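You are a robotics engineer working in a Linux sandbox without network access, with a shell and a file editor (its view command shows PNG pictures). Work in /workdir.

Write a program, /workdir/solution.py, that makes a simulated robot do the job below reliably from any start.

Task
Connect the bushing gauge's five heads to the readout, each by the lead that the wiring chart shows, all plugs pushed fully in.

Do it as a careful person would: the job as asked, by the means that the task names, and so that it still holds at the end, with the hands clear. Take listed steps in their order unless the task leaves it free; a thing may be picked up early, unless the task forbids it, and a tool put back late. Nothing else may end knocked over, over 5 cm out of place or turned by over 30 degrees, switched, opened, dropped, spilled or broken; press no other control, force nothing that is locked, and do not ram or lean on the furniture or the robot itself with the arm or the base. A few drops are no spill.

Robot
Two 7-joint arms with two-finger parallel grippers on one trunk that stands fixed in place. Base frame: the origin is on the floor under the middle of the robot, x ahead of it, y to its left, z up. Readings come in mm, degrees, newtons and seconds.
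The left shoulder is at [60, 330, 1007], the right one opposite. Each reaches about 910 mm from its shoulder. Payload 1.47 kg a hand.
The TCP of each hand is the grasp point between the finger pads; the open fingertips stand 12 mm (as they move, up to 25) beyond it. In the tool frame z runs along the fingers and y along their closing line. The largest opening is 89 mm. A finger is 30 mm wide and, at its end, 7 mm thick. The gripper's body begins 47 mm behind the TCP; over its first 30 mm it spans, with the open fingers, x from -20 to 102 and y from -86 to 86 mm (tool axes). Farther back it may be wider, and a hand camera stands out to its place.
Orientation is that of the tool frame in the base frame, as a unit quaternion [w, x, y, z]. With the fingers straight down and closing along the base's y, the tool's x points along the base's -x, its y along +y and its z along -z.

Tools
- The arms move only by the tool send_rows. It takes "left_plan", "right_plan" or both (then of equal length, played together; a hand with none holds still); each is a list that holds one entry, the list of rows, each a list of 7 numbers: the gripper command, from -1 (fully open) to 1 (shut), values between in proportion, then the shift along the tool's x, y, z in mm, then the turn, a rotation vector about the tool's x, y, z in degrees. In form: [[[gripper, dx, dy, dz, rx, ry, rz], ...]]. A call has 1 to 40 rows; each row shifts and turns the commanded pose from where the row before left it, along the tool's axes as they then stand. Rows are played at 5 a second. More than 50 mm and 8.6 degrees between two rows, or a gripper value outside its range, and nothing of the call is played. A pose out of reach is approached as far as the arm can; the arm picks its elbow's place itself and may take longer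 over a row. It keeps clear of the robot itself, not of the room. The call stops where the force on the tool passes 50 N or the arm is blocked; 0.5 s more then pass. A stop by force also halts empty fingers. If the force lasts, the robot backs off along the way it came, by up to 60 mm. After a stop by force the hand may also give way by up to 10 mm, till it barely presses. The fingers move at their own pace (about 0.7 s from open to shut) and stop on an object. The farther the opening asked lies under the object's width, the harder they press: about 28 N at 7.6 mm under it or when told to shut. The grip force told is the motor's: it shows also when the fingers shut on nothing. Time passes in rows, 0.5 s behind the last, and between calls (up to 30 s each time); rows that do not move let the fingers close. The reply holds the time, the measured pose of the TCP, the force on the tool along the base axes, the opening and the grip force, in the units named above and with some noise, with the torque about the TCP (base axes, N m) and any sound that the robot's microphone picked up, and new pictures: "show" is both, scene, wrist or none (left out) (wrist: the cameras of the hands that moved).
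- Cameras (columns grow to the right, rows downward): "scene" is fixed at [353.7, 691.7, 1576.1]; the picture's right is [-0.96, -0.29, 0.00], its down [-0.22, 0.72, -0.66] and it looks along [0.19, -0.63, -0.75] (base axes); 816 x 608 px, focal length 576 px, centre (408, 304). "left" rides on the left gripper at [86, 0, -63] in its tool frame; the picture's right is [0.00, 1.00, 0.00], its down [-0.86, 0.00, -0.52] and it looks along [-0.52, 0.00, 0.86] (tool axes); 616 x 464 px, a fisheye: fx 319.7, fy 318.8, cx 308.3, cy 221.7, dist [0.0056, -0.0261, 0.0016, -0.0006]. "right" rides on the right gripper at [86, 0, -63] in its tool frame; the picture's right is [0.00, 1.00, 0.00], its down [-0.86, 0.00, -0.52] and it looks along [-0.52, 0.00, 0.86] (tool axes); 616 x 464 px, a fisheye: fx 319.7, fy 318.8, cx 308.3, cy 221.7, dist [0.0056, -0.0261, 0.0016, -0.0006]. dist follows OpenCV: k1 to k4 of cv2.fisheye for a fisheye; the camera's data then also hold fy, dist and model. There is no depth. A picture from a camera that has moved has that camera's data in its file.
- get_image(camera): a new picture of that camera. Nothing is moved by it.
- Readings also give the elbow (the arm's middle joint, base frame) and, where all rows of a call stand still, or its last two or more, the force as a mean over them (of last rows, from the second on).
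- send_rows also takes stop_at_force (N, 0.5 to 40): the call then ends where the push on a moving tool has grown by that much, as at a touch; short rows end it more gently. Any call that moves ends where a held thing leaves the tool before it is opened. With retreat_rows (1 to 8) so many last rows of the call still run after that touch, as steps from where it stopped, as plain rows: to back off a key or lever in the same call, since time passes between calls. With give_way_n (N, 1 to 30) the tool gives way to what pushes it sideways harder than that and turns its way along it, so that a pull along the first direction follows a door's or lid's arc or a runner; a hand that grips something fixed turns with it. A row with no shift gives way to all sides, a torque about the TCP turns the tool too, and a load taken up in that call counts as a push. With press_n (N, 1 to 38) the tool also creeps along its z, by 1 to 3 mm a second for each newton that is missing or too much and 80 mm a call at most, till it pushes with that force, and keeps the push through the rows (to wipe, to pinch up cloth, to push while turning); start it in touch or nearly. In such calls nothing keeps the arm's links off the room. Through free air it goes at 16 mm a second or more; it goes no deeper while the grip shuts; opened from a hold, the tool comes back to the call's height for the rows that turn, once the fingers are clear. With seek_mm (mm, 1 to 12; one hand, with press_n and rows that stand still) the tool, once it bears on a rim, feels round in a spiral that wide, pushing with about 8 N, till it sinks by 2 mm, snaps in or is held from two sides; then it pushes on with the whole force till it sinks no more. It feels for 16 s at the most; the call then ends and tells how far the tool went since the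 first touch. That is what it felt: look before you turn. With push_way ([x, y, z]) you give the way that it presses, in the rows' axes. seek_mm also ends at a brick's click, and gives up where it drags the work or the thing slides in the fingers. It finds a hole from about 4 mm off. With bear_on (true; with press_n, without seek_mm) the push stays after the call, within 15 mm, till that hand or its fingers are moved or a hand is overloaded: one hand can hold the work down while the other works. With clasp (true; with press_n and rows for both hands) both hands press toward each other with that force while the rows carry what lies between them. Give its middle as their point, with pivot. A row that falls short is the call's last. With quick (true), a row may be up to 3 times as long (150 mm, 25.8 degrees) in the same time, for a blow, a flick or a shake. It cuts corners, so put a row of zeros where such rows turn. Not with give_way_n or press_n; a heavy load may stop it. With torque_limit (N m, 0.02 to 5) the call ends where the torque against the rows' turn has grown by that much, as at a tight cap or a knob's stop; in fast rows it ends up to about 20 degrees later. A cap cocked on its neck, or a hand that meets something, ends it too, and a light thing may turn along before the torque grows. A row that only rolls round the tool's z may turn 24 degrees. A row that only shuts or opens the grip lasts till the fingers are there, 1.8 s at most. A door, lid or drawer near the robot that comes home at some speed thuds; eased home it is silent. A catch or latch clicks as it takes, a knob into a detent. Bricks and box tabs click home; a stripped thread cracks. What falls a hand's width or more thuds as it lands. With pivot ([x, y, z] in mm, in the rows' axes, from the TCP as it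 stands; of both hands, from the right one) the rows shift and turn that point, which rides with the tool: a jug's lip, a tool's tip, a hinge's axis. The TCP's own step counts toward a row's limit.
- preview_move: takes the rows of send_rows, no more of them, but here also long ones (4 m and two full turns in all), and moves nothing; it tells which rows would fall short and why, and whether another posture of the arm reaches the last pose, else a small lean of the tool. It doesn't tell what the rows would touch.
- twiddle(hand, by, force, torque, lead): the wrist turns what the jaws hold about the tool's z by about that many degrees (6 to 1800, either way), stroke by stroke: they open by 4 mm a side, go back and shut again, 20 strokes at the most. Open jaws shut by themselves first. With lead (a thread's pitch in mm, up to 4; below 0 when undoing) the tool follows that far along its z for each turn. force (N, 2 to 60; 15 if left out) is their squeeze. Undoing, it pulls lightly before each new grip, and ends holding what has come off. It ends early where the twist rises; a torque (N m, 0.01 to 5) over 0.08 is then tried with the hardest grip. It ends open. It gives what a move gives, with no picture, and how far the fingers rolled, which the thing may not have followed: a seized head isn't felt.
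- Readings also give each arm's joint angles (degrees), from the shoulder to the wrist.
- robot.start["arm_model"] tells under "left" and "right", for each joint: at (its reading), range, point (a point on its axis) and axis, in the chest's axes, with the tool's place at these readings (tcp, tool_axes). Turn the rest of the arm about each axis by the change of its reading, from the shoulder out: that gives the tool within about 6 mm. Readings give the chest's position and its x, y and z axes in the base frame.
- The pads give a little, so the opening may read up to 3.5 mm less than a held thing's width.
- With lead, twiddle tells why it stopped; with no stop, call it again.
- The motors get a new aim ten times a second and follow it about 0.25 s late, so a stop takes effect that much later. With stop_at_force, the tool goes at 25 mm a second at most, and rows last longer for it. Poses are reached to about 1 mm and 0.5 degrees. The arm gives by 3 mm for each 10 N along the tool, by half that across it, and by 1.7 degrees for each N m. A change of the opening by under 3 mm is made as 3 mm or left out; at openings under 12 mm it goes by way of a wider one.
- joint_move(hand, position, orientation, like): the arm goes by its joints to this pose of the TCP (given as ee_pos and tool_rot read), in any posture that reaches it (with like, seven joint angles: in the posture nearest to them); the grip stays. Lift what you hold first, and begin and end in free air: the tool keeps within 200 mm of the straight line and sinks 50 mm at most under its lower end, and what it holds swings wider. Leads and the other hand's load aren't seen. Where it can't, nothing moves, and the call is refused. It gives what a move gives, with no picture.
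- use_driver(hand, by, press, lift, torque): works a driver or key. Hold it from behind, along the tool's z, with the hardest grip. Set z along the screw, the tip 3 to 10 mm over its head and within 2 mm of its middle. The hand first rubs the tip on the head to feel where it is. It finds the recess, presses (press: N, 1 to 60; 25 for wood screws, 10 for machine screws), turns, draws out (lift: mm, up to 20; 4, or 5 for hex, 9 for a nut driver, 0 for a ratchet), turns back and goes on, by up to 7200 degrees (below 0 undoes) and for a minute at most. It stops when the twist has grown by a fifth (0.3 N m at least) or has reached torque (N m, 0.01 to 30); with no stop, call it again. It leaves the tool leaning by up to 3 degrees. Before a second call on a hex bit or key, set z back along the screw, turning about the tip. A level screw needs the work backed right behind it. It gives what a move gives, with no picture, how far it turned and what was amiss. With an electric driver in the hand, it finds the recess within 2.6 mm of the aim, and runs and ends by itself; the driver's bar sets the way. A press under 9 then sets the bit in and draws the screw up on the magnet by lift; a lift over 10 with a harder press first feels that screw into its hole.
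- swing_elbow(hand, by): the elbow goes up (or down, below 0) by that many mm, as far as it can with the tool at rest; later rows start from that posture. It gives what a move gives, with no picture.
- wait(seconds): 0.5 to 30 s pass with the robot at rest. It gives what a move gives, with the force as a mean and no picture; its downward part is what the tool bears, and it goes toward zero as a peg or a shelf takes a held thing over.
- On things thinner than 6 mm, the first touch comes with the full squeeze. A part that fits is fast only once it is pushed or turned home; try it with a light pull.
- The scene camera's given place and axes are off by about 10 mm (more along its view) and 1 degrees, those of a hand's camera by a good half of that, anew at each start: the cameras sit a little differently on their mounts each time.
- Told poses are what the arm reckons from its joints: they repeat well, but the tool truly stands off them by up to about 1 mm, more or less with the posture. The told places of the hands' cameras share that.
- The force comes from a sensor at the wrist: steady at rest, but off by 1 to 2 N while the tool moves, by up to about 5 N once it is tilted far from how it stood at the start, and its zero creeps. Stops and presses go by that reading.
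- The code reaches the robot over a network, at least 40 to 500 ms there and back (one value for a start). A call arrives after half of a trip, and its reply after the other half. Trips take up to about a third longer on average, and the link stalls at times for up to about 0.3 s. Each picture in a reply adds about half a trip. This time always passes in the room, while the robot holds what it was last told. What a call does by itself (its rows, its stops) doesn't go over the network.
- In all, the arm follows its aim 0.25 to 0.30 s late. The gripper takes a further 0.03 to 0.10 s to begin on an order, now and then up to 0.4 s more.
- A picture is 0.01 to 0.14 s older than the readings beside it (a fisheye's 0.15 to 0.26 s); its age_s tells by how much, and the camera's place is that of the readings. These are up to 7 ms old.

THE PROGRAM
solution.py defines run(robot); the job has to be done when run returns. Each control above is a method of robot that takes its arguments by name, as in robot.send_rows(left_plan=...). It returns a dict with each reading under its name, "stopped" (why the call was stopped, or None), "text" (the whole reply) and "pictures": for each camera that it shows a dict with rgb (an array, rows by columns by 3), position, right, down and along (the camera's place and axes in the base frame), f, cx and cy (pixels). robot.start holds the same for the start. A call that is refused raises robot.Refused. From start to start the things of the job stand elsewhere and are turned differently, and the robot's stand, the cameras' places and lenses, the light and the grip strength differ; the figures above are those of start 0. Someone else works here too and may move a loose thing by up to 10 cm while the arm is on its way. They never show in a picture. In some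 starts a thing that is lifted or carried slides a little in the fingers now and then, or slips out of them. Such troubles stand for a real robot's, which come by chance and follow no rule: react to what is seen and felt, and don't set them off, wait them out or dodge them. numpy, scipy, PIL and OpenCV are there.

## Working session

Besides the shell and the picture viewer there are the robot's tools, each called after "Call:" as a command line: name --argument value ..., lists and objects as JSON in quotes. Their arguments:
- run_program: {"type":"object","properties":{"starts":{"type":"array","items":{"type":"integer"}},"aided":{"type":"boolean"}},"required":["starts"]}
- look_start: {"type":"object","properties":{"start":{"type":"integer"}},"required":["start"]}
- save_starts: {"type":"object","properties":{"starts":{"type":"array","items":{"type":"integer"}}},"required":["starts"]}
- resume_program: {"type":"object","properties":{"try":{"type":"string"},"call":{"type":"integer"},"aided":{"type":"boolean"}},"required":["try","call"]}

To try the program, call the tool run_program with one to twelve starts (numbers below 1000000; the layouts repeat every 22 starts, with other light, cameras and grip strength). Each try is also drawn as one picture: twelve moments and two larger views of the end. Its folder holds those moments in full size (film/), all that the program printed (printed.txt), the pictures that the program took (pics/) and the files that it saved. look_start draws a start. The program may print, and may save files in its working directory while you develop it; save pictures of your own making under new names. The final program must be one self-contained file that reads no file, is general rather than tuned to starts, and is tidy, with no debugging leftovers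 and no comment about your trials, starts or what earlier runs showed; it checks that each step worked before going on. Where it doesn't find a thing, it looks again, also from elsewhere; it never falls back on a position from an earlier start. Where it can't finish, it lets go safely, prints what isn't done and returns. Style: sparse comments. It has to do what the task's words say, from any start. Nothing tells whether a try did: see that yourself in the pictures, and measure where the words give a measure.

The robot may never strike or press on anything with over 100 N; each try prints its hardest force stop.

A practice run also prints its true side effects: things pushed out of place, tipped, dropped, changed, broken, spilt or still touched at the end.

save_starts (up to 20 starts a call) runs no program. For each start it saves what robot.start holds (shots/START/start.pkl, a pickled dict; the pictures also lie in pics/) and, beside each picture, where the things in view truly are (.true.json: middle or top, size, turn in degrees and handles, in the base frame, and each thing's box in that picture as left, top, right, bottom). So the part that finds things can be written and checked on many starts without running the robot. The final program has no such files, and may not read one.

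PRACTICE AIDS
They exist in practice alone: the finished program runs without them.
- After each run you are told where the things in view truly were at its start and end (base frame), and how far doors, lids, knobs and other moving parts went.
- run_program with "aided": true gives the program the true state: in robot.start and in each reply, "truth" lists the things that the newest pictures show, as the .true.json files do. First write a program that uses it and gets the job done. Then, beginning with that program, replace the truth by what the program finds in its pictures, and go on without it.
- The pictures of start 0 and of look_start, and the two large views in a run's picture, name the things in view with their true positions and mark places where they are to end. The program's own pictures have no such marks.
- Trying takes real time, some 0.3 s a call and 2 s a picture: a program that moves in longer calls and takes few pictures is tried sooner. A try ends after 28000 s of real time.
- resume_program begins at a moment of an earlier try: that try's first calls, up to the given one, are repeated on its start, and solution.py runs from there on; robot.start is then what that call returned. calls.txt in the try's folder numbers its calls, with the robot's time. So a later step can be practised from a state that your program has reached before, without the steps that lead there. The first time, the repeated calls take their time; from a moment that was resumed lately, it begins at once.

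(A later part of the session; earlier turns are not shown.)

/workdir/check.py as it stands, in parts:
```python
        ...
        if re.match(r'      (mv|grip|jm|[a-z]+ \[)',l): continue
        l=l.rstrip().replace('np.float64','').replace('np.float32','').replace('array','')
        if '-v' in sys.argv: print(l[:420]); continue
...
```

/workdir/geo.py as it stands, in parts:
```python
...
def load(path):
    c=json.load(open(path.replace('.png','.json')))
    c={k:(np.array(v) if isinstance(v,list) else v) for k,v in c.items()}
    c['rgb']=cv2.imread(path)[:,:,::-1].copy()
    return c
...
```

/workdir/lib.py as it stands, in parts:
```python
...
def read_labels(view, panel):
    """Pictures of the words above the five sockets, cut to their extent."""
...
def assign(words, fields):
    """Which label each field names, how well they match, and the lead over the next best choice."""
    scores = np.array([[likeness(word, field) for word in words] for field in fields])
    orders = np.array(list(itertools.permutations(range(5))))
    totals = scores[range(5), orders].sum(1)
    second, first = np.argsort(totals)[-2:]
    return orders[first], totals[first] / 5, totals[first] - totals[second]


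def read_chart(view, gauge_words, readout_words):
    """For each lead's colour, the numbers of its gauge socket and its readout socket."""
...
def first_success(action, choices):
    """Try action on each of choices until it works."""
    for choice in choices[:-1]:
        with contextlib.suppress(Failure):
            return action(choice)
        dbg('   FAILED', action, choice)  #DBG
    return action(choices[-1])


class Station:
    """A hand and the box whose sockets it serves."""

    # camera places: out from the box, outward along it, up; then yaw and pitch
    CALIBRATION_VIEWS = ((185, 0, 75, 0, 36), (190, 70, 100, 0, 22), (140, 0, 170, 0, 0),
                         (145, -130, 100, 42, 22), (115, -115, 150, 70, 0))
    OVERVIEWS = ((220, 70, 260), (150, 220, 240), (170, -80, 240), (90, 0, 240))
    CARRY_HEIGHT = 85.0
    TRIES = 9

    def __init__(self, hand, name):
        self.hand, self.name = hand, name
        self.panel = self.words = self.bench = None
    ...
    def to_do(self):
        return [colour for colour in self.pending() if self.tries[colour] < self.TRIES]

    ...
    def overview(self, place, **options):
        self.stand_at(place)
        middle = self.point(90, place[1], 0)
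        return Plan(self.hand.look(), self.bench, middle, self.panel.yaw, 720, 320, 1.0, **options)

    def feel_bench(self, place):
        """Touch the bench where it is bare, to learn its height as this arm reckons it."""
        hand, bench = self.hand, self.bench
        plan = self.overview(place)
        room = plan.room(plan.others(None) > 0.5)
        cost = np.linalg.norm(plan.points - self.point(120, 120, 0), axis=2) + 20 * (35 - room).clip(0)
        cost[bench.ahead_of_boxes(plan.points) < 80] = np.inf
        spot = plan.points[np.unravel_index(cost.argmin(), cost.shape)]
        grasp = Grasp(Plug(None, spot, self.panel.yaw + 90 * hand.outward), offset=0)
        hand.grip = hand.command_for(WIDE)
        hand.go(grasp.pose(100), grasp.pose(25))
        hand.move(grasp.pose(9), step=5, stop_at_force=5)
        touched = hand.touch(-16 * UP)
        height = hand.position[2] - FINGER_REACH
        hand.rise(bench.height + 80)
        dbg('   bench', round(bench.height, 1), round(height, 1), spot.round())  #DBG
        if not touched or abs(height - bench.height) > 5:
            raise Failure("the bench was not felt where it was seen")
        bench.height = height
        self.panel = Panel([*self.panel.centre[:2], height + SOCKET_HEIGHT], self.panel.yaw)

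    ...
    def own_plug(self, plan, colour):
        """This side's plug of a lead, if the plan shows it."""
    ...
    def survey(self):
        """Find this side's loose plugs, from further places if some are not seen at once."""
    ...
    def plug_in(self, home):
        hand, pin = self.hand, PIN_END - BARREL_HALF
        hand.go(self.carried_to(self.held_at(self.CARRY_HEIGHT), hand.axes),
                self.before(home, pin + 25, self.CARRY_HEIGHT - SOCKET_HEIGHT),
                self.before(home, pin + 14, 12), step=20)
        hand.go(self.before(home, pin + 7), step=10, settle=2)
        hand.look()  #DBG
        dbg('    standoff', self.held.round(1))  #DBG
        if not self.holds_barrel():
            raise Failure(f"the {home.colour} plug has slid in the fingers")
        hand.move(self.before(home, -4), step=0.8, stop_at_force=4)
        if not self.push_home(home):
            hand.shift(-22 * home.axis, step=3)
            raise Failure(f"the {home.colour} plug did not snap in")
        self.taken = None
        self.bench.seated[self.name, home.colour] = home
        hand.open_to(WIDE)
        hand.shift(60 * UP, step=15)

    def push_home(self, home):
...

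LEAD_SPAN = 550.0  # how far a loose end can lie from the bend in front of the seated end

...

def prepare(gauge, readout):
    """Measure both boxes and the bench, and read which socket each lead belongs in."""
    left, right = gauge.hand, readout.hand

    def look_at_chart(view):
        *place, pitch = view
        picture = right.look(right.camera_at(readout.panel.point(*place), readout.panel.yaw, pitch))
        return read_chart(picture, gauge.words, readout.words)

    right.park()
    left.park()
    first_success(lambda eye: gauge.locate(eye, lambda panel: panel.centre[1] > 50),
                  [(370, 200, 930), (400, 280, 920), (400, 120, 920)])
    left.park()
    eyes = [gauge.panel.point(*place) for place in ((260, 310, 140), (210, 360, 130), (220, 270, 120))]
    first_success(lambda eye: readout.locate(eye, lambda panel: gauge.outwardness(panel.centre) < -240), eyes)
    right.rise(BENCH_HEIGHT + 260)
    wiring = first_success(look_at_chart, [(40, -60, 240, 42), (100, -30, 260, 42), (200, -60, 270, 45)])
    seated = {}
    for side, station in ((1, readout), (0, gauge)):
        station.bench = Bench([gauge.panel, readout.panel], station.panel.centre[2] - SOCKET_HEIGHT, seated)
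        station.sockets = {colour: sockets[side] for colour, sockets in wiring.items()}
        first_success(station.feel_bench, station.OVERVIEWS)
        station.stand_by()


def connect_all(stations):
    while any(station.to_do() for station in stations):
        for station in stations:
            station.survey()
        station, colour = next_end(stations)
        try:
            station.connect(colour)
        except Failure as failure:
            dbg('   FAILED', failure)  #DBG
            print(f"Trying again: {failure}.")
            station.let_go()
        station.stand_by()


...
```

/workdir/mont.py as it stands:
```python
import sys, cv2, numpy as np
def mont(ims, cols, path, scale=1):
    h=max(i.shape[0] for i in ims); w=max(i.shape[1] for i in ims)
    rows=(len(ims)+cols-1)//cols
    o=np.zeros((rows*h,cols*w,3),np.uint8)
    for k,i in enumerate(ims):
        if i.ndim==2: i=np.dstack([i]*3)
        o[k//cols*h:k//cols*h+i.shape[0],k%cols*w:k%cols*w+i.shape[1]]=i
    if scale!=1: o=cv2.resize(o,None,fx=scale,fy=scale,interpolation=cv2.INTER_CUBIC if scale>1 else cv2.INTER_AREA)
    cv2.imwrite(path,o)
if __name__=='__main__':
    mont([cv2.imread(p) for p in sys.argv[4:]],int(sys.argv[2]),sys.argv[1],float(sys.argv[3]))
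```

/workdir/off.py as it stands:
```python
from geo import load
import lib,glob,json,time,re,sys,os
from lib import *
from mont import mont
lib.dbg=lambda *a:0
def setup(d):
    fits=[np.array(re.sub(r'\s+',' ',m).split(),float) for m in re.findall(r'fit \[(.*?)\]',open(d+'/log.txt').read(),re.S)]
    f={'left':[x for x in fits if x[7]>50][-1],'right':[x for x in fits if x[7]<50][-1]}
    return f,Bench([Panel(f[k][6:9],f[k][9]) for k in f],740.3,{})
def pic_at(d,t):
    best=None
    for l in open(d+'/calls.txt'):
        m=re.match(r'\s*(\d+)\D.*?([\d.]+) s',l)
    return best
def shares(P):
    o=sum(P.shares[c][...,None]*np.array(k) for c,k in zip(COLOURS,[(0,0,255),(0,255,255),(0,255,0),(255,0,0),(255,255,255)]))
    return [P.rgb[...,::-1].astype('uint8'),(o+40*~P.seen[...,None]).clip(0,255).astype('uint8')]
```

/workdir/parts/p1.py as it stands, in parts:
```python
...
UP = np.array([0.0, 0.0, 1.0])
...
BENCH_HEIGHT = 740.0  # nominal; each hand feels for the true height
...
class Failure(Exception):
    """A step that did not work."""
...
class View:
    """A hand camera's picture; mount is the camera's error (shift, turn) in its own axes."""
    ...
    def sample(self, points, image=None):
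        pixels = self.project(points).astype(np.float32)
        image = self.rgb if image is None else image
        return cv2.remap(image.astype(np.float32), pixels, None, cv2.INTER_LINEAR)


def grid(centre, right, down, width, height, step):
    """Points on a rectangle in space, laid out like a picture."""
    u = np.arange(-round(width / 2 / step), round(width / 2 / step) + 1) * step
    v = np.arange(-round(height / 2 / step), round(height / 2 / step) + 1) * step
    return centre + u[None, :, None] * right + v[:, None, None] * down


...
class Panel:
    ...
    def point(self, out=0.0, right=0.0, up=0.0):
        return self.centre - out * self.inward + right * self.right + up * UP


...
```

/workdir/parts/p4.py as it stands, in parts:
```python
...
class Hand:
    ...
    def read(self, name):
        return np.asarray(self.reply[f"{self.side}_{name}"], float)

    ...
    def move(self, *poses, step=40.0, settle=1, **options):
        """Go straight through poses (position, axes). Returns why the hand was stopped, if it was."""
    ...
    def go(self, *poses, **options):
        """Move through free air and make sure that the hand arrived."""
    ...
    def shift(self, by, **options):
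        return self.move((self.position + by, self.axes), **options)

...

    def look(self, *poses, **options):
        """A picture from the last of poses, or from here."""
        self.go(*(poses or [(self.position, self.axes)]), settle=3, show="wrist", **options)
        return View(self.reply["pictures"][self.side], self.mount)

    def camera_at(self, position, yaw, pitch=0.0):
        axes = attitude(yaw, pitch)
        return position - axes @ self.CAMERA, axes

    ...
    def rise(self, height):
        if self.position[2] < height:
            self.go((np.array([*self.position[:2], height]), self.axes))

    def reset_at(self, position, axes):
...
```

Call:
run_program --starts '[0,9,6,7]'

```text
start 0: the program ran to its end; ended at 586 s after 269 calls; force stops 0; side effects: none; picture: runs/017_start0/film.png
truly, at the start (base frame, mm): yellow lead middle [668.0, -58.0, 743.0]; yellow plug middle [667.0, 236.0, 746.0], turned 178.0 degrees; yellow plug middle [670.0, -353.0, 746.0], turned 5.0 degrees; red lead middle [537.0, 167.0, 743.0]; red plug middle [586.0, 458.0, 746.0], turned 139.0 degrees; red plug middle [488.0, -123.0, 746.0], turned -8.0 degrees; blue lead middle [609.0, -26.0, 743.0]; blue plug middle [625.0, 268.0, 746.0], turned -3.0 degrees; blue plug middle [590.0, -320.0, 746.0], turned 176.0 degrees; white lead middle [651.0, 91.0, 743.0]; white plug middle [647.0, 386.0, 746.0], turned -179.0 degrees; white plug middle [658.0, -204.0, 746.0], turned 2.0 degrees; green lead middle [565.0, 42.0, 743.0]; green plug middle [576.0, 336.0, 746.0], turned 177.0 degrees; green plug middle [554.0, -253.0, 746.0], turned -2.0 degrees
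truly, at the end (base frame, mm): yellow lead middle [610.0, 79.0, 758.0]; yellow plug middle [675.0, 300.0, 780.0], turned 91.0 degrees; yellow plug middle [675.0, -65.0, 780.0], turned -65.0 degrees; red lead middle [563.0, 53.0, 757.0]; red plug middle [675.0, 255.0, 780.0], turned -86.0 degrees; red plug middle [675.0, -155.0, 780.0], turned -153.0 degrees; blue lead middle [601.0, 55.0, 754.0]; blue plug middle [675.0, 210.0, 780.0], turned -89.0 degrees; blue plug middle [675.0, -20.0, 780.0], turned -87.0 degrees; white lead middle [599.0, -1.0, 755.0]; white plug middle [675.0, 165.0, 780.0], turned 88.0 degrees; white plug middle [675.0, -200.0, 780.0], turned -90.0 degrees; green lead middle [534.0, -12.0, 754.0]; green plug middle [675.0, 120.0, 780.0], turned 86.0 degrees; green plug middle [675.0, -110.0, 780.0], turned -93.0 degrees; master bushing middle [778.0, 210.0, 831.0], turned -90.0 degrees
All five leads are connected.

start 9: the program ran to its end; ended at 576 s after 265 calls; force stops 0; side effects: none; picture: runs/017_start9/film.png
truly, at the start (base frame, mm): yellow lead middle [444.0, 15.0, 743.0]; yellow plug middle [510.0, 302.0, 746.0], turned 170.0 degrees; yellow plug middle [381.0, -273.0, 746.0], turned -12.0 degrees; red lead middle [415.0, 168.0, 743.0]; red plug middle [432.0, 463.0, 746.0], turned 11.0 degrees; red plug middle [398.0, -126.0, 746.0], turned 0.0 degrees; blue lead middle [539.0, 165.0, 743.0]; blue plug middle [563.0, 459.0, 746.0], turned -4.0 degrees; blue plug middle [513.0, -129.0, 746.0], turned 175.0 degrees; white lead middle [482.0, 99.0, 743.0]; white plug middle [491.0, 393.0, 746.0], turned 177.0 degrees; white plug middle [475.0, -195.0, 746.0], turned -1.0 degrees; green lead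 middle [538.0, -19.0, 743.0]; green plug middle [561.0, 275.0, 746.0], turned 175.0 degrees; green plug middle [517.0, -313.0, 746.0], turned -4.0 degrees; master bushing middle [678.0, 260.0, 831.0], turned -90.0 degrees
truly, at the end (base frame, mm): yellow lead middle [457.0, 149.0, 755.0]; yellow plug middle [575.0, 350.0, 780.0], turned -82.0 degrees; yellow plug middle [575.0, -15.0, 780.0], turned -97.0 degrees; red lead middle [461.0, 101.0, 760.0]; red plug middle [575.0, 305.0, 780.0], turned -87.0 degrees; red plug middle [575.0, -105.0, 780.0], turned 122.0 degrees; blue lead middle [467.0, 68.0, 754.0]; blue plug middle [575.0, 260.0, 780.0], turned -26.0 degrees; blue plug middle [574.0, -150.0, 779.0], turned -130.0 degrees; white lead middle [442.0, 110.0, 755.0]; white plug middle [575.0, 215.0, 780.0], turned -71.0 degrees; white plug middle [575.0, 30.0, 780.0], turned -91.0 degrees; green lead middle [435.0, 48.0, 754.0]; green plug middle [575.0, 170.0, 780.0], turned 85.0 degrees; green plug middle [575.0, -60.0, 780.0], turned -97.0 degrees; master bushing middle [678.0, 260.0, 831.0], turned -90.0 degrees
All five leads are connected.

start 6: the program ran to its end; ended at 226 s after 97 calls; force stops 0; side effects: none; picture: runs/017_start6/film.png
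truly, at the start (base frame, mm): yellow lead middle [591.0, 50.0, 743.0]; yellow plug middle [579.0, 340.0, 746.0], turned -175.0 degrees; yellow plug middle [606.0, -241.0, 746.0], turned 12.0 degrees; red lead middle [552.0, 189.0, 743.0]; red plug middle [530.0, 482.0, 746.0], turned -176.0 degrees; red plug middle [577.0, -105.0, 746.0], turned 6.0 degrees; blue lead middle [668.0, -18.0, 743.0]; blue plug middle [609.0, 265.0, 746.0], turned 28.0 degrees; blue plug middle [688.0, -312.0, 746.0], turned -177.0 degrees; white lead middle [653.0, 226.0, 743.0]; white plug middle [653.0, 521.0, 746.0], turned 180.0 degrees; white plug middle [656.0, -69.0, 746.0], turned 1.0 degrees; green lead middle [595.0, 44.0, 744.0]; green plug middle [476.0, 308.0, 746.0], turned -145.0 degrees; green plug middle [651.0, -242.0, 746.0], turned 10.0 degrees; master bushing middle [778.0, 260.0, 831.0], turned -90.0 degrees
truly, at the end (base frame, mm): yellow lead middle [587.0, 51.0, 743.0]; yellow plug middle [575.0, 343.0, 747.0], turned 4.0 degrees; yellow plug middle [605.0, -241.0, 747.0], turned -176.0 degrees; red lead middle [552.0, 189.0, 743.0]; red plug middle [529.0, 482.0, 747.0], turned 175.0 degrees; red plug middle [577.0, -105.0, 747.0], turned 11.0 degrees; blue lead middle [650.0, 77.0, 752.0]; blue plug middle [597.0, 296.0, 747.0], turned -136.0 degrees; blue plug middle [675.0, 30.0, 780.0], turned -95.0 degrees; white lead middle [643.0, 172.0, 753.0]; white plug middle [675.0, 215.0, 780.0], turned 87.0 degrees; white plug middle [628.0, -66.0, 747.0], turned -23.0 degrees; green lead middle [595.0, 0.0, 749.0]; green plug middle [675.0, 170.0, 780.0], turned 87.0 degrees; green plug middle [654.0, -270.0, 747.0], turned 178.0 degrees; master bushing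 middle [778.0, 260.0, 831.0], turned -90.0 degrees
Stopped: the right hand did not reach [665.  31. 960.].
Not plugged in: the yellow lead at the gauge, the red lead at the gauge, the blue lead at the gauge, the yellow lead at the readout, the red lead at the readout, the white lead at the readout, the green lead at the readout.

start 7: the program ran to its end; ended at 570 s after 270 calls; force stops 0; side effects: none; picture: runs/017_start7/film.png
truly, at the start (base frame, mm): yellow lead middle [599.0, 169.0, 743.0]; yellow plug middle [659.0, 452.0, 746.0], turned 159.0 degrees; yellow plug middle [629.0, -116.0, 746.0], turned 17.0 degrees; red lead middle [462.0, 152.0, 743.0]; red plug middle [478.0, 446.0, 746.0], turned 1.0 degrees; red plug middle [446.0, -142.0, 746.0], turned 1.0 degrees; blue lead middle [599.0, 71.0, 744.0]; blue plug middle [507.0, 341.0, 747.0], turned 32.0 degrees; blue plug middle [614.0, -221.0, 746.0], turned -179.0 degrees; white lead middle [536.0, 71.0, 743.0]; white plug middle [527.0, 366.0, 746.0], turned 180.0 degrees; white plug middle [548.0, -224.0, 746.0], turned 6.0 degrees; green lead middle [473.0, 30.0, 743.0]; green plug middle [488.0, 324.0, 746.0], turned 174.0 degrees; green plug middle [469.0, -264.0, 746.0], turned 0.0 degrees; master bushing middle [728.0, 260.0, 831.0], turned -90.0 degrees
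truly, at the end (base frame, mm): yellow lead middle [516.0, 166.0, 754.0]; yellow plug middle [625.0, 350.0, 780.0], turned -89.0 degrees; yellow plug middle [625.0, -15.0, 780.0], turned -93.0 degrees; red lead middle [512.0, 100.0, 759.0]; red plug middle [625.0, 305.0, 780.0], turned -87.0 degrees; red plug middle [625.0, -105.0, 780.0], turned 93.0 degrees; blue lead middle [506.0, 117.0, 755.0]; blue plug middle [625.0, 260.0, 780.0], turned -87.0 degrees; blue plug middle [625.0, 30.0, 780.0], turned -90.0 degrees; white lead middle [511.0, 33.0, 755.0]; white plug middle [625.0, 215.0, 780.0], turned 87.0 degrees; white plug middle [625.0, -150.0, 780.0], turned -93.0 degrees; green lead middle [480.0, 57.0, 756.0]; green plug middle [625.0, 170.0, 780.0], turned 82.0 degrees; green plug middle [625.0, -60.0, 780.0], turned -91.0 degrees; master bushing middle [728.0, 260.0, 831.0], turned -90.0 degrees
All five leads are connected.
```

```bash
cd /workdir && python check.py runs/017_start*; grep -A1 chart runs/017_start9/log.txt | cut -c1-300; grep chart runs/01[2-7]*/log.txt | sed 's/np.float32//g;s/array//g' | cut -c1-220; grep -B8 STOPPED runs/017_start6/log.txt | cut -c1-220; ls runs/017_start9/pics | head -40 | tr '\n' ' '
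```

```text
##### runs/017_start0
g-green 88.3 (576,336,88) c2.3 o-8.0 l0.0 r4.6 regrip ft7.5
g-white 143.9 (646,385,91) ft7.5
r-blue 188.7 (590,-322,267) ft5.5
g-blue 230.0 (648,265,62) c5.6 o-20 l-10.0 r0.0 regrip ft8.4
r-yellow 288.8 (670,-355,271) ft5.8
g-yellow 330.0 (638,276,107) c1.2 o-8.0 l-12.5 r0.0 regrip ft9.3
r-red 389.8 (488,-125,260) ft5.7
g-red 430.4 (564,347,79) ft8.8
r-green 470.4 (561,-327,279) ft6.0
r-white 511.1 (654,-258,266) c0.5 o-4 l5.0 r0.0 regrip ft8.7 i:y-0.6 i:r-0.5 i:b-0.2 i:w0.1 i:g-0.1 i:y0.3 i:r-0.1 i:b0.5 i:w0.5 i:g0.2
##### runs/017_start6
[JOINT MOVE REFUSED]
g-green 89.5 (476,309,126) ft8.1
g-white 134.6 (654,522,91) ft8.1
r-blue 180.4 (687,-311,274) ft9.4 [STOPPED the right hand did not reach [665.  31. 960.]]
##### runs/017_start7
g-green 85.3 (487,325,84) c2.5 o-12 l0.0 r4.6 regrip ft5.7
g-white 139.9 (526,367,92) c1.2 o0 l0.0 r0.0 regrip ft6.1
g-blue 197.3 (499,349,102) ft6.4
r-blue 240.2 (616,-214,274) c0.5 o-4 l5.0 r0.0 regrip ft9.9
r-yellow 296.5 (597,-101,288) c1.5 o-8.0 l15.0 r0.0 regrip ft6.9
r-green 352.3 (468,-252,265) ft8.3
r-red 394.0 (446,-143,266) ft7.3
g-red 434.0 (468,390,81) ft7.9
g-yellow 473.8 (648,437,70) ft6.4
r-white 513.4 (547,-251,269) ft6.9 i:y-0.4 i:r-0.4 i:b-0.3 i:w0.1 i:g-0.1 i:y-0. i:r-0.2 i:b0.3 i:w0. i:g-0.
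##### runs/017_start9
g-green 84.4 ROLL ROLL (522,280,90) c6.9 o-20 l0.0 r4.6 regrip ft8.0
g-white 181.3 (490,395,87) ft5.5
r-white 225.8 (470,-184,268) ft8.5
r-yellow 267.2 (379,-274,258) ft7.8
g-yellow 307.1 (504,310,61) c2.2 o-8.0 l0.0 r4.6 regrip ft6.8
g-blue 359.7 (561,460,71) ft7.1
r-green 402.2 (480,-291,250) ft9.6
r-blue 443.0 (498,-142,264) ft9.4
r-red 483.3 (394,-122,285) ft8.8
g-red 520.4 (421,395,81) ft6.7 i:y0.5 i:r0.8 i:b1. i:w1.3 i:g1.1 i:y-0.1 i:r-0.7 i:b-0.7 i:w0.6 i:g-0.1
   chart ['yellow', 'red', 'blue', 'white', 'green'] (array([0, 1, 2, 3, 4]), np.float32(0.8464204), np.float32(0.41242552)) (array([1, 3, 4, 0, 2]), np.float32(0.7883018), np.float32(0.06347036))
      jm 52.6 [ 454.1 -145.2  975.5] None [ -67.8   36.8  107.2  121.   -36.5   74.5 -116.3] [ 168.  -461.8 1250.9]
runs/012_start1/log.txt:   chart ['yellow', 'red', 'blue', 'white', 'green'] (([0, 1, 2, 3, 4]), (0.83606386), (0.36997557)) (([1, 3, 0, 4, 2]), (0.8958586), (0.11330795))
runs/013_start0/log.txt:   chart ['yellow', 'red', 'blue', 'white', 'green'] (([0, 1, 2, 3, 4]), (0.8288623), (0.3882153)) (([1, 3, 0, 4, 2]), (0.8872652), (0.09663248))
runs/013_start10/log.txt:   chart ['yellow', 'red', 'blue', 'white', 'green'] (([0, 1, 2, 3, 4]), (0.8728961), (0.40952373)) (([1, 3, 0, 4, 2]), (0.9090155), (0.09204292))
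runs/013_start2/log.txt:   chart ['yellow', 'red', 'blue', 'white', 'green'] (([0, 1, 2, 3, 4]), (0.8149969), (0.39599228)) (([1, 3, 0, 4, 2]), (0.8917157), (0.07668972))
runs/013_start9/log.txt:   chart ['yellow', 'red', 'blue', 'white', 'green'] (([0, 1, 2, 3, 4]), (0.84669334), (0.41279387)) (([1, 3, 0, 4, 2]), (0.8653043), (0.0674181))
runs/014_start0/log.txt:   chart ['yellow', 'red', 'blue', 'white', 'green'] (([0, 1, 2, 3, 4]), (0.8284664), (0.33038545)) (([1, 3, 0, 4, 2]), (0.8937728), (0.116083145))
runs/014_start10/log.txt:   chart ['yellow', 'red', 'blue', 'white', 'green'] (([0, 1, 2, 3, 4]), (0.8662116), (0.34932995)) (([1, 3, 0, 4, 2]), (0.91520864), (0.0728364))
runs/014_start19/log.txt:   chart ['yellow', 'red', 'blue', 'white', 'green'] (([0, 1, 2, 3, 4]), (0.8571541), (0.38567567)) (([1, 3, 0, 4, 2]), (0.88960445), (0.08855057))
runs/014_start9/log.txt:   chart ['yellow', 'red', 'blue', 'white', 'green'] (([0, 1, 2, 3, 4]), (0.8550552), (0.43909073)) (([1, 3, 0, 4, 2]), (0.7978406), (0.06914139))
runs/017_start0/log.txt:   chart ['yellow', 'red', 'blue', 'white', 'green'] (([0, 1, 2, 3, 4]), (0.8297933), (0.3388803)) (([1, 3, 0, 4, 2]), (0.89108324), (0.117328644))
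runs/017_start6/log.txt:   chart ['yellow', 'red', 'blue', 'white', 'green'] (([0, 1, 2, 3, 4]), (0.82423496), (0.27969193)) (([1, 3, 0, 4, 2]), (0.8933507), (0.08533764))
runs/017_start7/log.txt:   chart ['yellow', 'red', 'blue', 'white', 'green'] (([0, 1, 2, 3, 4]), (0.8518345), (0.44721627)) (([1, 3, 0, 4, 2]), (0.8932273), (0.088130474))
runs/017_start9/log.txt:   chart ['yellow', 'red', 'blue', 'white', 'green'] (([0, 1, 2, 3, 4]), (0.8464204), (0.41242552)) (([1, 3, 4, 0, 2]), (0.7883018), (0.06347036))
      mv r 210.4 [670.1  30.6 797.8] [-10.5  -0.    0. ] [-0.1 -0.5 -0.9] 12.8 -133.2 stopped in row 10 (right hand): the force on the tool changed by as much as was asked; the 
    push 12 4.1 [-0.9 -0.7] [-0.1 -0.5 -0.9] False
      mv r 214.0 [678.1  30.7 797.8] [-13.4  -0.2   0.2] [-0.4 -1.2 -0.4] 12.8 -134.8 stopped in row 14 (right hand): the force on the tool changed by as much as was asked; the SNAP
    push 22 9.0 [-1.  -0.5] [-0.4 -1.2 -0.4] True
      grip 215.3 22.0 21.6 0.1 [ 0.1 -0.2 -0.3]
      mv r 217.2 [664.5  31.2 858.8] [ 0.4 -0.2  0.3] [-0.1 -0.1 -0.4] 21.6 -136.2  
      mv r 219.0 [664.9  31.  960. ] [ -1.1  -1.6 -34.9] [ 0.2  0.  -0.1] 21.6 -141.8  
      mv r 220.0 [664.9  31.  960. ] [ -2.4  -1.6 -32.7] [0.1 0.  0. ] 21.6 -141.9  
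   STOPPED the right hand did not reach [665.  31. 960.]
000_left.json 000_left.png 000_right.json 000_right.png 000_scene.json 000_scene.png 004_left.json 004_left.png 005_left.json 005_left.png 007_left.json 007_left.png 008_left.json 008_left.png 009_left.json 009_left.png 011_left.json 011_left.png 015_right.json 015_right.png 016_right.json 016_right.png 018_right.json 018_right.png 019_right.json 019_right.png 020_right.json 020_right.png 022_right.json 022_right.png 025_right.json 025_right.png 028_right.json 028_right.png 038_left.json 038_left.png 048_left.json 048_left.png 049_right.json 049_right.png 
```

View /workdir/shots/9/pics/000_scene.png

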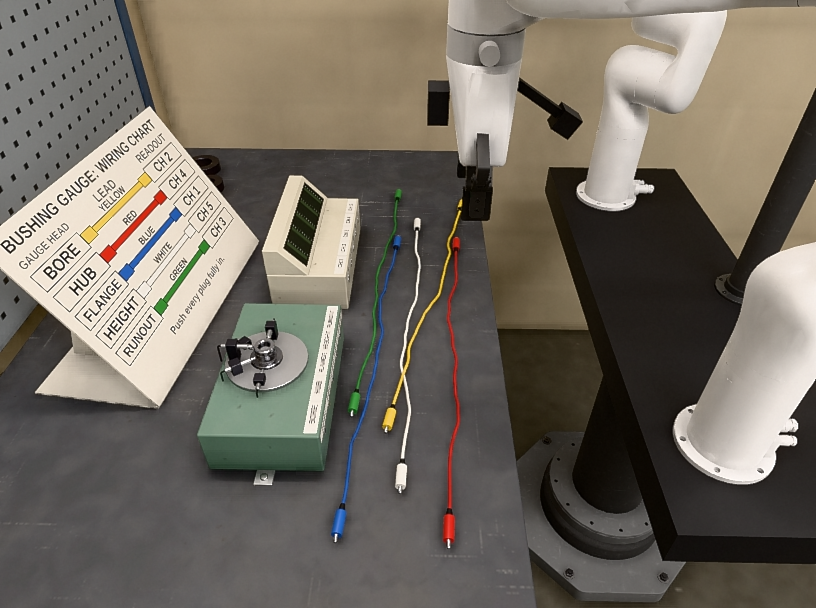

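```bash
cd /workdir && cat > t8.py <<'E'
from off import *
ims=[]
for d in sys.argv[1:]:
    f,B=setup(d)
    R=sorted(glob.glob(d+'/pics/*right.png'))
    v=View(load(R[2]).picture if hasattr(load(R[2]),'picture') else load(R[2]),f['right'][:6])
    P=B.panels[1]
    strip=v.sample(grid(P.centre+18*UP,P.right,-UP,240,50,0.25))[...,::-1].astype('uint8')
    W=read_labels(v,P)
    ims+= [cv2.imread(R[2]),cv2.imread(R[7])]
    w=np.zeros((70,961),np.uint8)
    for k,x in enumerate(W): w[:x.shape[0],k*190:k*190+x.shape[1]]=(255*(1-x)).clip(0,255)
    ims.append(np.vstack([strip,np.dstack([w]*3)]))
h=[]
for k in range(0,len(ims),3):
    a=np.zeros((464,616*2+961,3),np.uint8);a[:,:616]=ims[k];a[:,616:1232]=ims[k+1];a[:ims[k+2].shape[0],1232:]=ims[k+2];h.append(a)
cv2.imwrite('v/a.png',cv2.resize(np.vstack(h),None,fx=.8,fy=.8,interpolation=cv2.INTER_AREA))
E
python t8.py runs/017_start9 runs/017_start7
```

```text
(no output)
```

View /workdir/v/a.png

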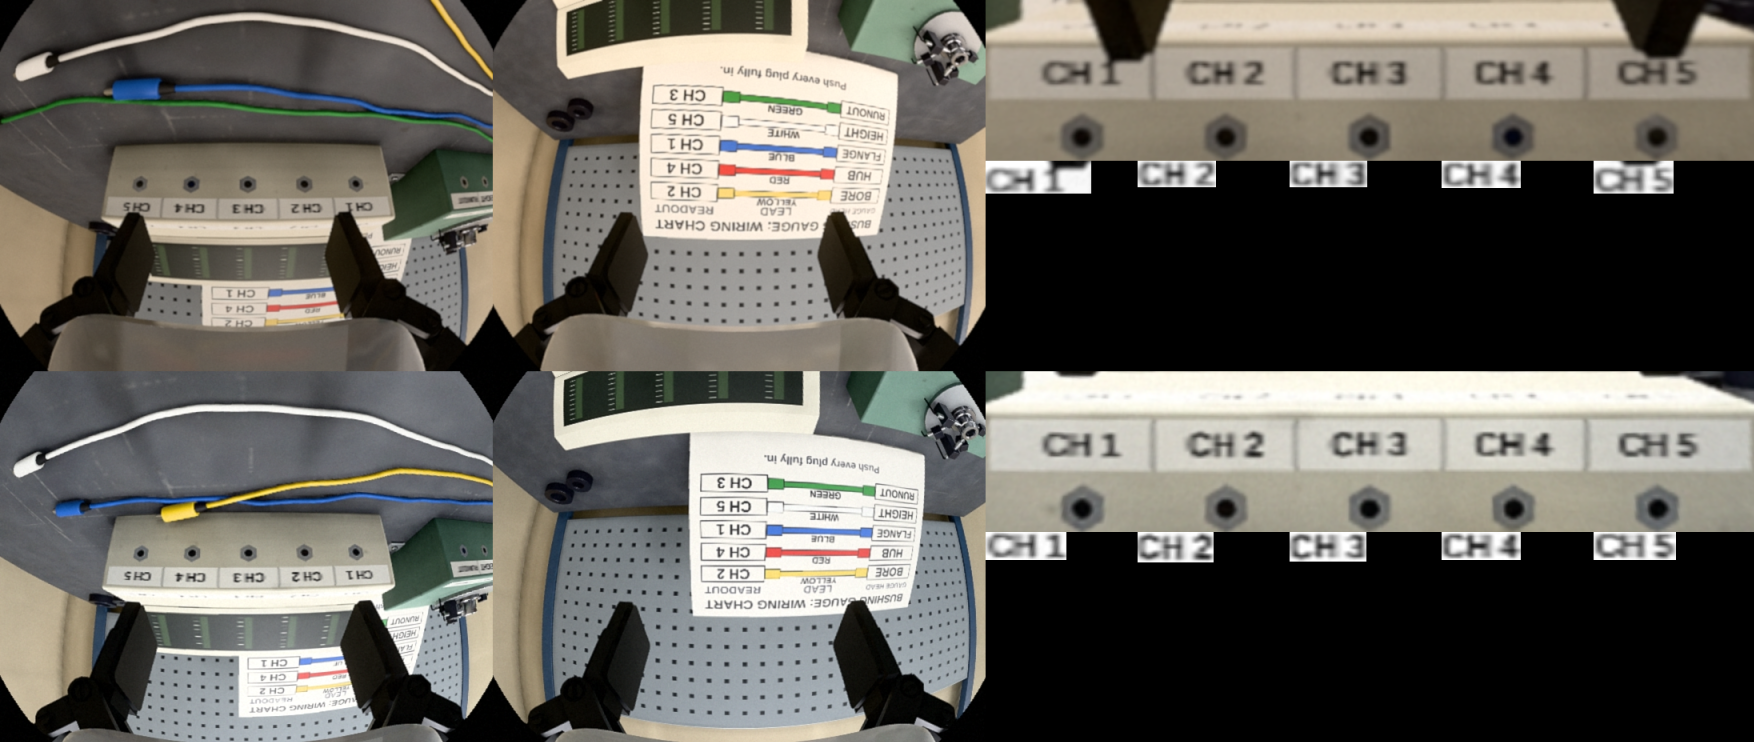

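```bash
cd /workdir && grep -B4 -A3 REFUSED runs/017_start6/log.txt | cut -c1-200; grep -c . runs/017_start6/calls.txt; grep -n -i refus runs/017_start6/calls.txt; cat kin.py | head -50
```

```text
      jm 3.7 [ 500.  -380.5  980.1] None [ -87.9   57.2  108.8  116.6  -52.8   89.7 -115.8] [ 118.  -565.  1180.1]
   JOINT MOVE REFUSED
      mv l 6.0 [500. 380. 980.] [-0.2  0.8  0. ] [ 0.5 -0.1  0.3] 88.7 -153.6  
      jm 6.0 [499.8 380.8 980. ] None [  25.4   -6.5  -30.8  121.    -3.6   64.6 -153.6] [  82.1  349.  1303. ]
      mv l 8.9 [475.8 200.  916.6] [-1.1 -0.3 -0.3] [0.2 0.2 0.5] 88.7 -131.6  
96
import pickle
from lib import *
AM=pickle.load(open('shots/0/start.pkl','rb'))['arm_model']
def fk(side,q):
    m=AM[side];R=np.eye(3);t=np.zeros(3);pts=[]
    for a,p,w,x in zip(m['at'],m['point'],m['axis'],q):
        p=np.array(p);pts.append(R@p+t)
        r=Rotation.from_rotvec(unit(np.array(w))*(x-a),degrees=True).as_matrix()
        t=t+R@(p-r@p);R=R@r
    return R@m['tcp']+t+[0,0,1007],R@np.array(m['tool_axes']).T,np.array(pts)+[0,0,1007]
def ik(side,p,A,j1,q0=(30,30,100,-20,60,-130)):
    def f(x):
        P,R,_=fk(side,[j1,*x]);return np.r_[P-p,200*Rotation.from_matrix(R.T@A).as_rotvec()]
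    r=least_squares(f,q0);return np.r_[j1,r.x].round(0),round(r.cost,2),fk(side,[j1,*r.x])[2][3].round()
if __name__=='__main__':
  for p,y in [((660,400,800),0),((560,400,800),0),((660,200,800),0),((660,20,800),0),((650,520,765),90),((380,300,765),90),((480,100,765),90),((520,330,980),30)]:
    print(p,y)
    for j1 in (20,0,-20,-40,-60): print('   ',ik('left',np.array(p),attitude(y),j1))
  print(ik('right',np.array([520,-330,980]),attitude(-30),-40))
```

```bash
cd /workdir && cat > ed.py <<'E'
def sub(part, old, new):
    path=f'/workdir/parts/{part}.py'
    s=open(path).read()
    assert s.count(old)==1, (path, old, s.count(old))
    open(path,'w').write(s.replace(old,new))
E
python - <<'E'
from ed import sub
sub('p4','''        self.go(*(poses or [(self.position, self.axes)]), settle=3, show="wrist", **options)
''','''        if self.move(*(poses or [(self.position, self.axes)]), settle=3, show="wrist"):
            raise Failure(f"the {self.side} hand was {self.reply['stopped']}")
''')
sub('p4','def look(self, *poses, **options):','def look(self, *poses):')
sub('p4','''        if self.position[2] < height:
            self.go((np.array([*self.position[:2], height]), self.axes))
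''','''        """Go straight up clear of the sockets, then on up to that height within easy reach."""
        x, y, z = self.position
        if z < height:
            clear = np.clip(BENCH_HEIGHT + 120, z, height)
            self.move((np.array([x, y, clear]), self.axes), (np.array([min(x, 580), y, height]), self.axes))
''')
sub('p5','CALIBRATION_VIEWS = ((185, 0, 75, 0, 36),','CALIBRATION_VIEWS = ((170, 0, 65, 0, 45),')
sub('p5','        hand.rise(bench.height + 80)\n','        hand.shift(60 * UP, step=15)\n')
sub('p3','''    """Which label each field names, how well they match, and the lead over the next best choice."""''','''    """Which label each field names, the worst of these matches, and the lead over the next best choice."""''')
sub('p3','return orders[first], totals[first] / 5, totals','return orders[first], scores[range(5), orders[first]].min(), totals')
sub('p6','''    def look_at_chart(view):
        *place, pitch = view
        picture = right.look(right.camera_at(readout.panel.point(*place), readout.panel.yaw, pitch))
        return read_chart(picture, gauge.words, readout.words)

''','')
sub('p6','''    right.rise(BENCH_HEIGHT + 260)
    wiring = first_success(look_at_chart, [(40, -60, 240, 42), (100, -30, 260, 42), (200, -60, 270, 45)])
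    seated = {}
''','''    wiring, seated = read_wiring(gauge, readout), {}
''')
sub('p6','''def prepare(gauge, readout):''','''def read_wiring(gauge, readout):
    """Read the chart from several places, until two readings agree."""
    hand, readings = readout.hand, []
    hand.rise(BENCH_HEIGHT + 260)
    for *place, pitch in CHART_VIEWS:
        view = hand.look(hand.camera_at(readout.panel.point(*place), readout.panel.yaw, pitch))
        with contextlib.suppress(Failure):
            readings.append(read_chart(view, gauge.words, readout.words))
            if readings.count(readings[-1]) == 2:
                return readings[-1]
    raise Failure("the wiring chart could not be read")


def prepare(gauge, readout):''')
sub('p6','''LEAD_SPAN =''','''# camera places: out from the readout, to the right, up; then pitch
CHART_VIEWS = ((40, -60, 240, 46), (70, -100, 230, 50), (100, -30, 260, 46), (60, -140, 250, 46), (200, -60, 270, 48))
LEAD_SPAN =''')
sub('p6','''    while any(station.to_do() for station in stations):
        for station in stations:
            station.survey()
''','''    while any(station.to_do() for station in stations):
        for station in stations:
            station.survey()
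''')
sub('p5','''            plan = self.overview(place)
            plugs = (self.own_plug(plan, colour) for colour in missing)
            self.loose.update({plug.colour: plug for plug in plugs if plug})
''','''            with contextlib.suppress(Failure):
                plan = self.overview(place)
                plugs = (self.own_plug(plan, colour) for colour in missing)
                self.loose.update({plug.colour: plug for plug in plugs if plug})
''')
E
./mk
```

```text
(no output)
```

Call:
run_program --starts '[9,6,3,5,8,12]'

```text
start 9: the program ran to its end; ended at 582 s after 266 calls; force stops 0; side effects: none; picture: runs/018_start9/film.png
truly, at the start (base frame, mm): yellow lead middle [444.0, 15.0, 743.0]; yellow plug middle [510.0, 302.0, 746.0], turned 170.0 degrees; yellow plug middle [381.0, -273.0, 746.0], turned -12.0 degrees; red lead middle [415.0, 168.0, 743.0]; red plug middle [432.0, 463.0, 746.0], turned 11.0 degrees; red plug middle [398.0, -126.0, 746.0], turned 0.0 degrees; blue lead middle [539.0, 165.0, 743.0]; blue plug middle [563.0, 459.0, 746.0], turned -4.0 degrees; blue plug middle [513.0, -129.0, 746.0], turned 175.0 degrees; white lead middle [482.0, 99.0, 743.0]; white plug middle [491.0, 393.0, 746.0], turned 177.0 degrees; white plug middle [475.0, -195.0, 746.0], turned -1.0 degrees; green lead middle [538.0, -19.0, 743.0]; green plug middle [561.0, 275.0, 746.0], turned 175.0 degrees; green plug middle [517.0, -313.0, 746.0], turned -4.0 degrees; master bushing middle [678.0, 260.0, 831.0], turned -90.0 degrees
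truly, at the end (base frame, mm): yellow lead middle [453.0, 150.0, 759.0]; yellow plug middle [575.0, 350.0, 780.0], turned -89.0 degrees; yellow plug middle [575.0, -15.0, 780.0], turned 103.0 degrees; red lead middle [464.0, 108.0, 759.0]; red plug middle [575.0, 305.0, 780.0], turned -78.0 degrees; red plug middle [575.0, -105.0, 780.0], turned -111.0 degrees; blue lead middle [439.0, 115.0, 757.0]; blue plug middle [575.0, 260.0, 780.0], turned -90.0 degrees; blue plug middle [575.0, 30.0, 780.0], turned -93.0 degrees; white lead middle [468.0, 65.0, 755.0]; white plug middle [575.0, 215.0, 780.0], turned 76.0 degrees; white plug middle [575.0, -150.0, 780.0], turned -96.0 degrees; green lead middle [435.0, 33.0, 754.0]; green plug middle [575.0, 170.0, 780.0], turned 84.0 degrees; green plug middle [575.0, -60.0, 780.0], turned -94.0 degrees; master bushing middle [678.0, 260.0, 831.0], turned -90.0 degrees
All five leads are connected.

start 6: the program ran to its end; ended at 669 s after 293 calls; force stops 0; side effects: none; picture: runs/018_start6/film.png
truly, at the start (base frame, mm): yellow lead middle [591.0, 50.0, 743.0]; yellow plug middle [579.0, 340.0, 746.0], turned -175.0 degrees; yellow plug middle [606.0, -241.0, 746.0], turned 12.0 degrees; red lead middle [552.0, 189.0, 743.0]; red plug middle [530.0, 482.0, 746.0], turned -176.0 degrees; red plug middle [577.0, -105.0, 746.0], turned 6.0 degrees; blue lead middle [668.0, -18.0, 743.0]; blue plug middle [609.0, 265.0, 746.0], turned 28.0 degrees; blue plug middle [688.0, -312.0, 746.0], turned -177.0 degrees; white lead middle [653.0, 226.0, 743.0]; white plug middle [653.0, 521.0, 746.0], turned 180.0 degrees; white plug middle [656.0, -69.0, 746.0], turned 1.0 degrees; green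 lead middle [595.0, 44.0, 744.0]; green plug middle [476.0, 308.0, 746.0], turned -145.0 degrees; green plug middle [651.0, -242.0, 746.0], turned 10.0 degrees; master bushing middle [778.0, 260.0, 831.0], turned -90.0 degrees
truly, at the end (base frame, mm): yellow lead middle [561.0, 145.0, 761.0]; yellow plug middle [675.0, 350.0, 780.0], turned -90.0 degrees; yellow plug middle [675.0, -15.0, 780.0], turned -99.0 degrees; red lead middle [562.0, 97.0, 757.0]; red plug middle [675.0, 305.0, 780.0], turned -65.0 degrees; red plug middle [675.0, -105.0, 780.0], turned -100.0 degrees; blue lead middle [583.0, 117.0, 757.0]; blue plug middle [675.0, 260.0, 780.0], turned -91.0 degrees; blue plug middle [675.0, 30.0, 780.0], turned -95.0 degrees; white lead middle [600.0, 74.0, 758.0]; white plug middle [675.0, 215.0, 780.0], turned 85.0 degrees; white plug middle [675.0, -150.0, 780.0], turned 89.0 degrees; green lead middle [567.0, 30.0, 757.0]; green plug middle [675.0, 170.0, 780.0], turned 84.0 degrees; green plug middle [675.0, -60.0, 780.0], turned 98.0 degrees; master bushing middle [778.0, 260.0, 831.0], turned -90.0 degrees
Trying again: the blue cord cannot be pinched.
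Trying again: the blue cord cannot be pinched.
Trying again: the blue cord cannot be pinched.
Trying again: the white plug is no longer there.
All five leads are connected.

start 3: the program ran to its end; ended at 552 s after 243 calls; force stops 0; side effects: none; picture: runs/018_start3/film.png
truly, at the start (base frame, mm): yellow lead middle [634.0, -148.0, 743.0]; yellow plug middle [583.0, 142.0, 746.0], turned -179.0 degrees; yellow plug middle [685.0, -438.0, 746.0], turned 81.0 degrees; red lead middle [471.0, -29.0, 743.0]; red plug middle [466.0, 266.0, 746.0], turned 25.0 degrees; red plug middle [475.0, -324.0, 746.0], turned 3.0 degrees; blue lead middle [629.0, -42.0, 744.0]; blue plug middle [640.0, 252.0, 746.0], turned -2.0 degrees; blue plug middle [615.0, -335.0, 746.0], turned 178.0 degrees; white lead middle [515.0, -132.0, 743.0]; white plug middle [542.0, 162.0, 747.0], turned 177.0 degrees; white plug middle [490.0, -425.0, 746.0], turned -5.0 degrees; green lead middle [536.0, 4.0, 743.0]; green plug middle [545.0, 299.0, 746.0], turned 178.0 degrees; green plug middle [530.0, -290.0, 746.0], turned -1.0 degrees
truly, at the end (base frame, mm): yellow lead middle [560.0, -4.0, 759.0]; yellow plug middle [675.0, 200.0, 780.0], turned 91.0 degrees; yellow plug middle [675.0, -165.0, 780.0], turned 92.0 degrees; red lead middle [559.0, -52.0, 763.0]; red plug middle [675.0, 155.0, 780.0], turned -90.0 degrees; red plug middle [675.0, -255.0, 780.0], turned -92.0 degrees; blue lead middle [536.0, 29.0, 756.0]; blue plug middle [675.0, 110.0, 780.0], turned -92.0 degrees; blue plug middle [675.0, -120.0, 780.0], turned -92.0 degrees; white lead middle [552.0, -120.0, 757.0]; white plug middle [675.0, 65.0, 780.0], turned -90.0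 degrees; white plug middle [675.0, -300.0, 780.0], turned -93.0 degrees; green lead middle [546.0, -56.0, 756.0]; green plug middle [675.0, 20.0, 780.0], turned 89.0 degrees; green plug middle [675.0, -210.0, 780.0], turned -90.0 degrees; master bushing middle [778.0, 110.0, 831.0], turned -90.0 degrees
All five leads are connected.

start 5: the program ran to its end; ended at 544 s after 245 calls; force stops 0; side effects: none; picture: runs/018_start5/film.png
truly, at the start (base frame, mm): yellow lead middle [613.0, -88.0, 743.0]; yellow plug middle [584.0, 206.0, 746.0], turned -176.0 degrees; yellow plug middle [641.0, -381.0, 746.0], turned 10.0 degrees; red lead middle [550.0, -86.0, 743.0]; red plug middle [538.0, 209.0, 746.0], turned 148.0 degrees; red plug middle [561.0, -380.0, 746.0], turned 4.0 degrees; blue lead middle [630.0, 69.0, 743.0]; blue plug middle [608.0, 363.0, 746.0], turned 5.0 degrees; blue plug middle [651.0, -225.0, 746.0], turned -176.0 degrees; white lead middle [569.0, 26.0, 743.0]; white plug middle [562.0, 321.0, 746.0], turned -179.0 degrees; white plug middle [579.0, -268.0, 746.0], turned 2.0 degrees; green lead middle [499.0, -8.0, 743.0]; green plug middle [509.0, 286.0, 746.0], turned 178.0 degrees; green plug middle [490.0, -303.0, 746.0], turned -1.0 degrees
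truly, at the end (base frame, mm): yellow lead middle [557.0, 48.0, 756.0]; yellow plug middle [675.0, 250.0, 780.0], turned -88.0 degrees; yellow plug middle [675.0, -115.0, 780.0], turned 100.0 degrees; red lead middle [564.0, 4.0, 755.0]; red plug middle [675.0, 205.0, 780.0], turned -83.0 degrees; red plug middle [675.0, -205.0, 780.0], turned -119.0 degrees; blue lead middle [529.0, 35.0, 756.0]; blue plug middle [675.0, 160.0, 780.0], turned -88.0 degrees; blue plug middle [675.0, -70.0, 780.0], turned -93.0 degrees; white lead middle [571.0, -34.0, 755.0]; white plug middle [675.0, 115.0, 780.0], turned -55.0 degrees; white plug middle [675.0, -250.0, 780.0], turned -91.0 degrees; green lead middle [530.0, -44.0, 757.0]; green plug middle [675.0, 70.0, 780.0], turned -60.0 degrees; green plug middle [675.0, -160.0, 780.0], turned 92.0 degrees; master bushing middle [778.0, 160.0, 831.0], turned -90.0 degrees
All five leads are connected.

start 8: the program ran to its end; ended at 626 s after 264 calls; force stops 0; side effects: none; picture: runs/018_start8/film.png
truly, at the start (base frame, mm): yellow lead middle [598.0, 35.0, 743.0]; yellow plug middle [598.0, 330.0, 746.0], turned 178.0 degrees; yellow plug middle [598.0, -260.0, 746.0], turned 6.0 degrees; red lead middle [528.0, 131.0, 743.0]; red plug middle [558.0, 423.0, 746.0], turned -10.0 degrees; red plug middle [469.0, -154.0, 747.0], turned 160.0 degrees; blue lead middle [641.0, 39.0, 743.0]; blue plug middle [638.0, 333.0, 746.0], turned 1.0 degrees; blue plug middle [642.0, -256.0, 746.0], turned 180.0 degrees; white lead middle [565.0, 63.0, 743.0]; white plug middle [579.0, 357.0, 746.0], turned 173.0 degrees; white plug middle [567.0, -232.0, 746.0], turned 1.0 degrees; green lead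 middle [505.0, 67.0, 743.0]; green plug middle [508.0, 361.0, 746.0], turned 179.0 degrees; green plug middle [506.0, -228.0, 746.0], turned 1.0 degrees
truly, at the end (base frame, mm): yellow lead middle [557.0, 100.0, 755.0]; yellow plug middle [675.0, 300.0, 780.0], turned -87.0 degrees; yellow plug middle [675.0, -65.0, 780.0], turned -108.0 degrees; red lead middle [562.0, 51.0, 762.0]; red plug middle [675.0, 255.0, 780.0], turned -90.0 degrees; red plug middle [675.0, -155.0, 780.0], turned -94.0 degrees; blue lead middle [534.0, 87.0, 755.0]; blue plug middle [675.0, 210.0, 780.0], turned -85.0 degrees; blue plug middle [675.0, -20.0, 780.0], turned -92.0 degrees; white lead middle [552.0, -8.0, 757.0]; white plug middle [675.0, 165.0, 780.0], turned 88.0 degrees; white plug middle [675.0, -200.0, 780.0], turned -96.0 degrees; green lead middle [531.0, 5.0, 757.0]; green plug middle [675.0, 120.0, 780.0], turned 88.0 degrees; green plug middle [675.0, -110.0, 780.0], turned 40.0 degrees; master bushing middle [778.0, 210.0, 831.0], turned -90.0 degrees
All five leads are connected.

start 12: the program ran to its end; ended at 81 s after 26 calls; force stops 0; side effects: none; picture: runs/018_start12/film.png
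truly, at the start (base frame, mm): yellow lead middle [640.0, -157.0, 743.0]; yellow plug middle [594.0, 134.0, 746.0], turned -173.0 degrees; yellow plug middle [688.0, -447.0, 746.0], turned 14.0 degrees; red lead middle [503.0, 23.0, 743.0]; red plug middle [529.0, 317.0, 746.0], turned 143.0 degrees; red plug middle [478.0, -270.0, 746.0], turned -3.0 degrees; blue lead middle [646.0, -63.0, 743.0]; blue plug middle [640.0, 232.0, 746.0], turned 2.0 degrees; blue plug middle [650.0, -358.0, 746.0], turned -177.0 degrees; white lead middle [583.0, -25.0, 743.0]; white plug middle [590.0, 270.0, 746.0], turned 178.0 degrees; white plug middle [578.0, -320.0, 746.0], turned -1.0 degrees; green lead middle [527.0, -127.0, 743.0]; green plug middle [530.0, 168.0, 746.0], turned 179.0 degrees; green plug middle [526.0, -422.0, 746.0], turned 0.0 degrees
truly, at the end (base frame, mm): yellow lead middle [640.0, -157.0, 743.0]; yellow plug middle [594.0, 134.0, 746.0], turned -173.0 degrees; yellow plug middle [688.0, -447.0, 746.0], turned 14.0 degrees; red lead middle [503.0, 23.0, 743.0]; red plug middle [529.0, 317.0, 746.0], turned 143.0 degrees; red plug middle [478.0, -270.0, 746.0], turned -3.0 degrees; blue lead middle [646.0, -63.0, 743.0]; blue plug middle [640.0, 232.0, 746.0], turned 2.0 degrees; blue plug middle [650.0, -358.0, 746.0], turned -177.0 degrees; white lead middle [583.0, -25.0, 743.0]; white plug middle [590.0, 270.0, 746.0], turned 178.0 degrees; white plug middle [578.0, -320.0, 746.0], turned -1.0 degrees; green lead middle [527.0, -127.0, 743.0]; green plug middle [530.0, 168.0, 746.0], turned 179.0 degrees; green plug middle [526.0, -422.0, 746.0], turned 0.0 degrees; master bushing middle [778.0, 110.0, 831.0], turned -90.0 degrees
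Stopped: the wiring chart could not be read.
Not plugged in: the red lead at the gauge, the yellow lead at the gauge, the green lead at the gauge, the blue lead at the gauge, the white lead at the gauge, the red lead at the readout, the yellow lead at the readout, the green lead at the readout, the blue lead at the readout, the white lead at the readout.
```

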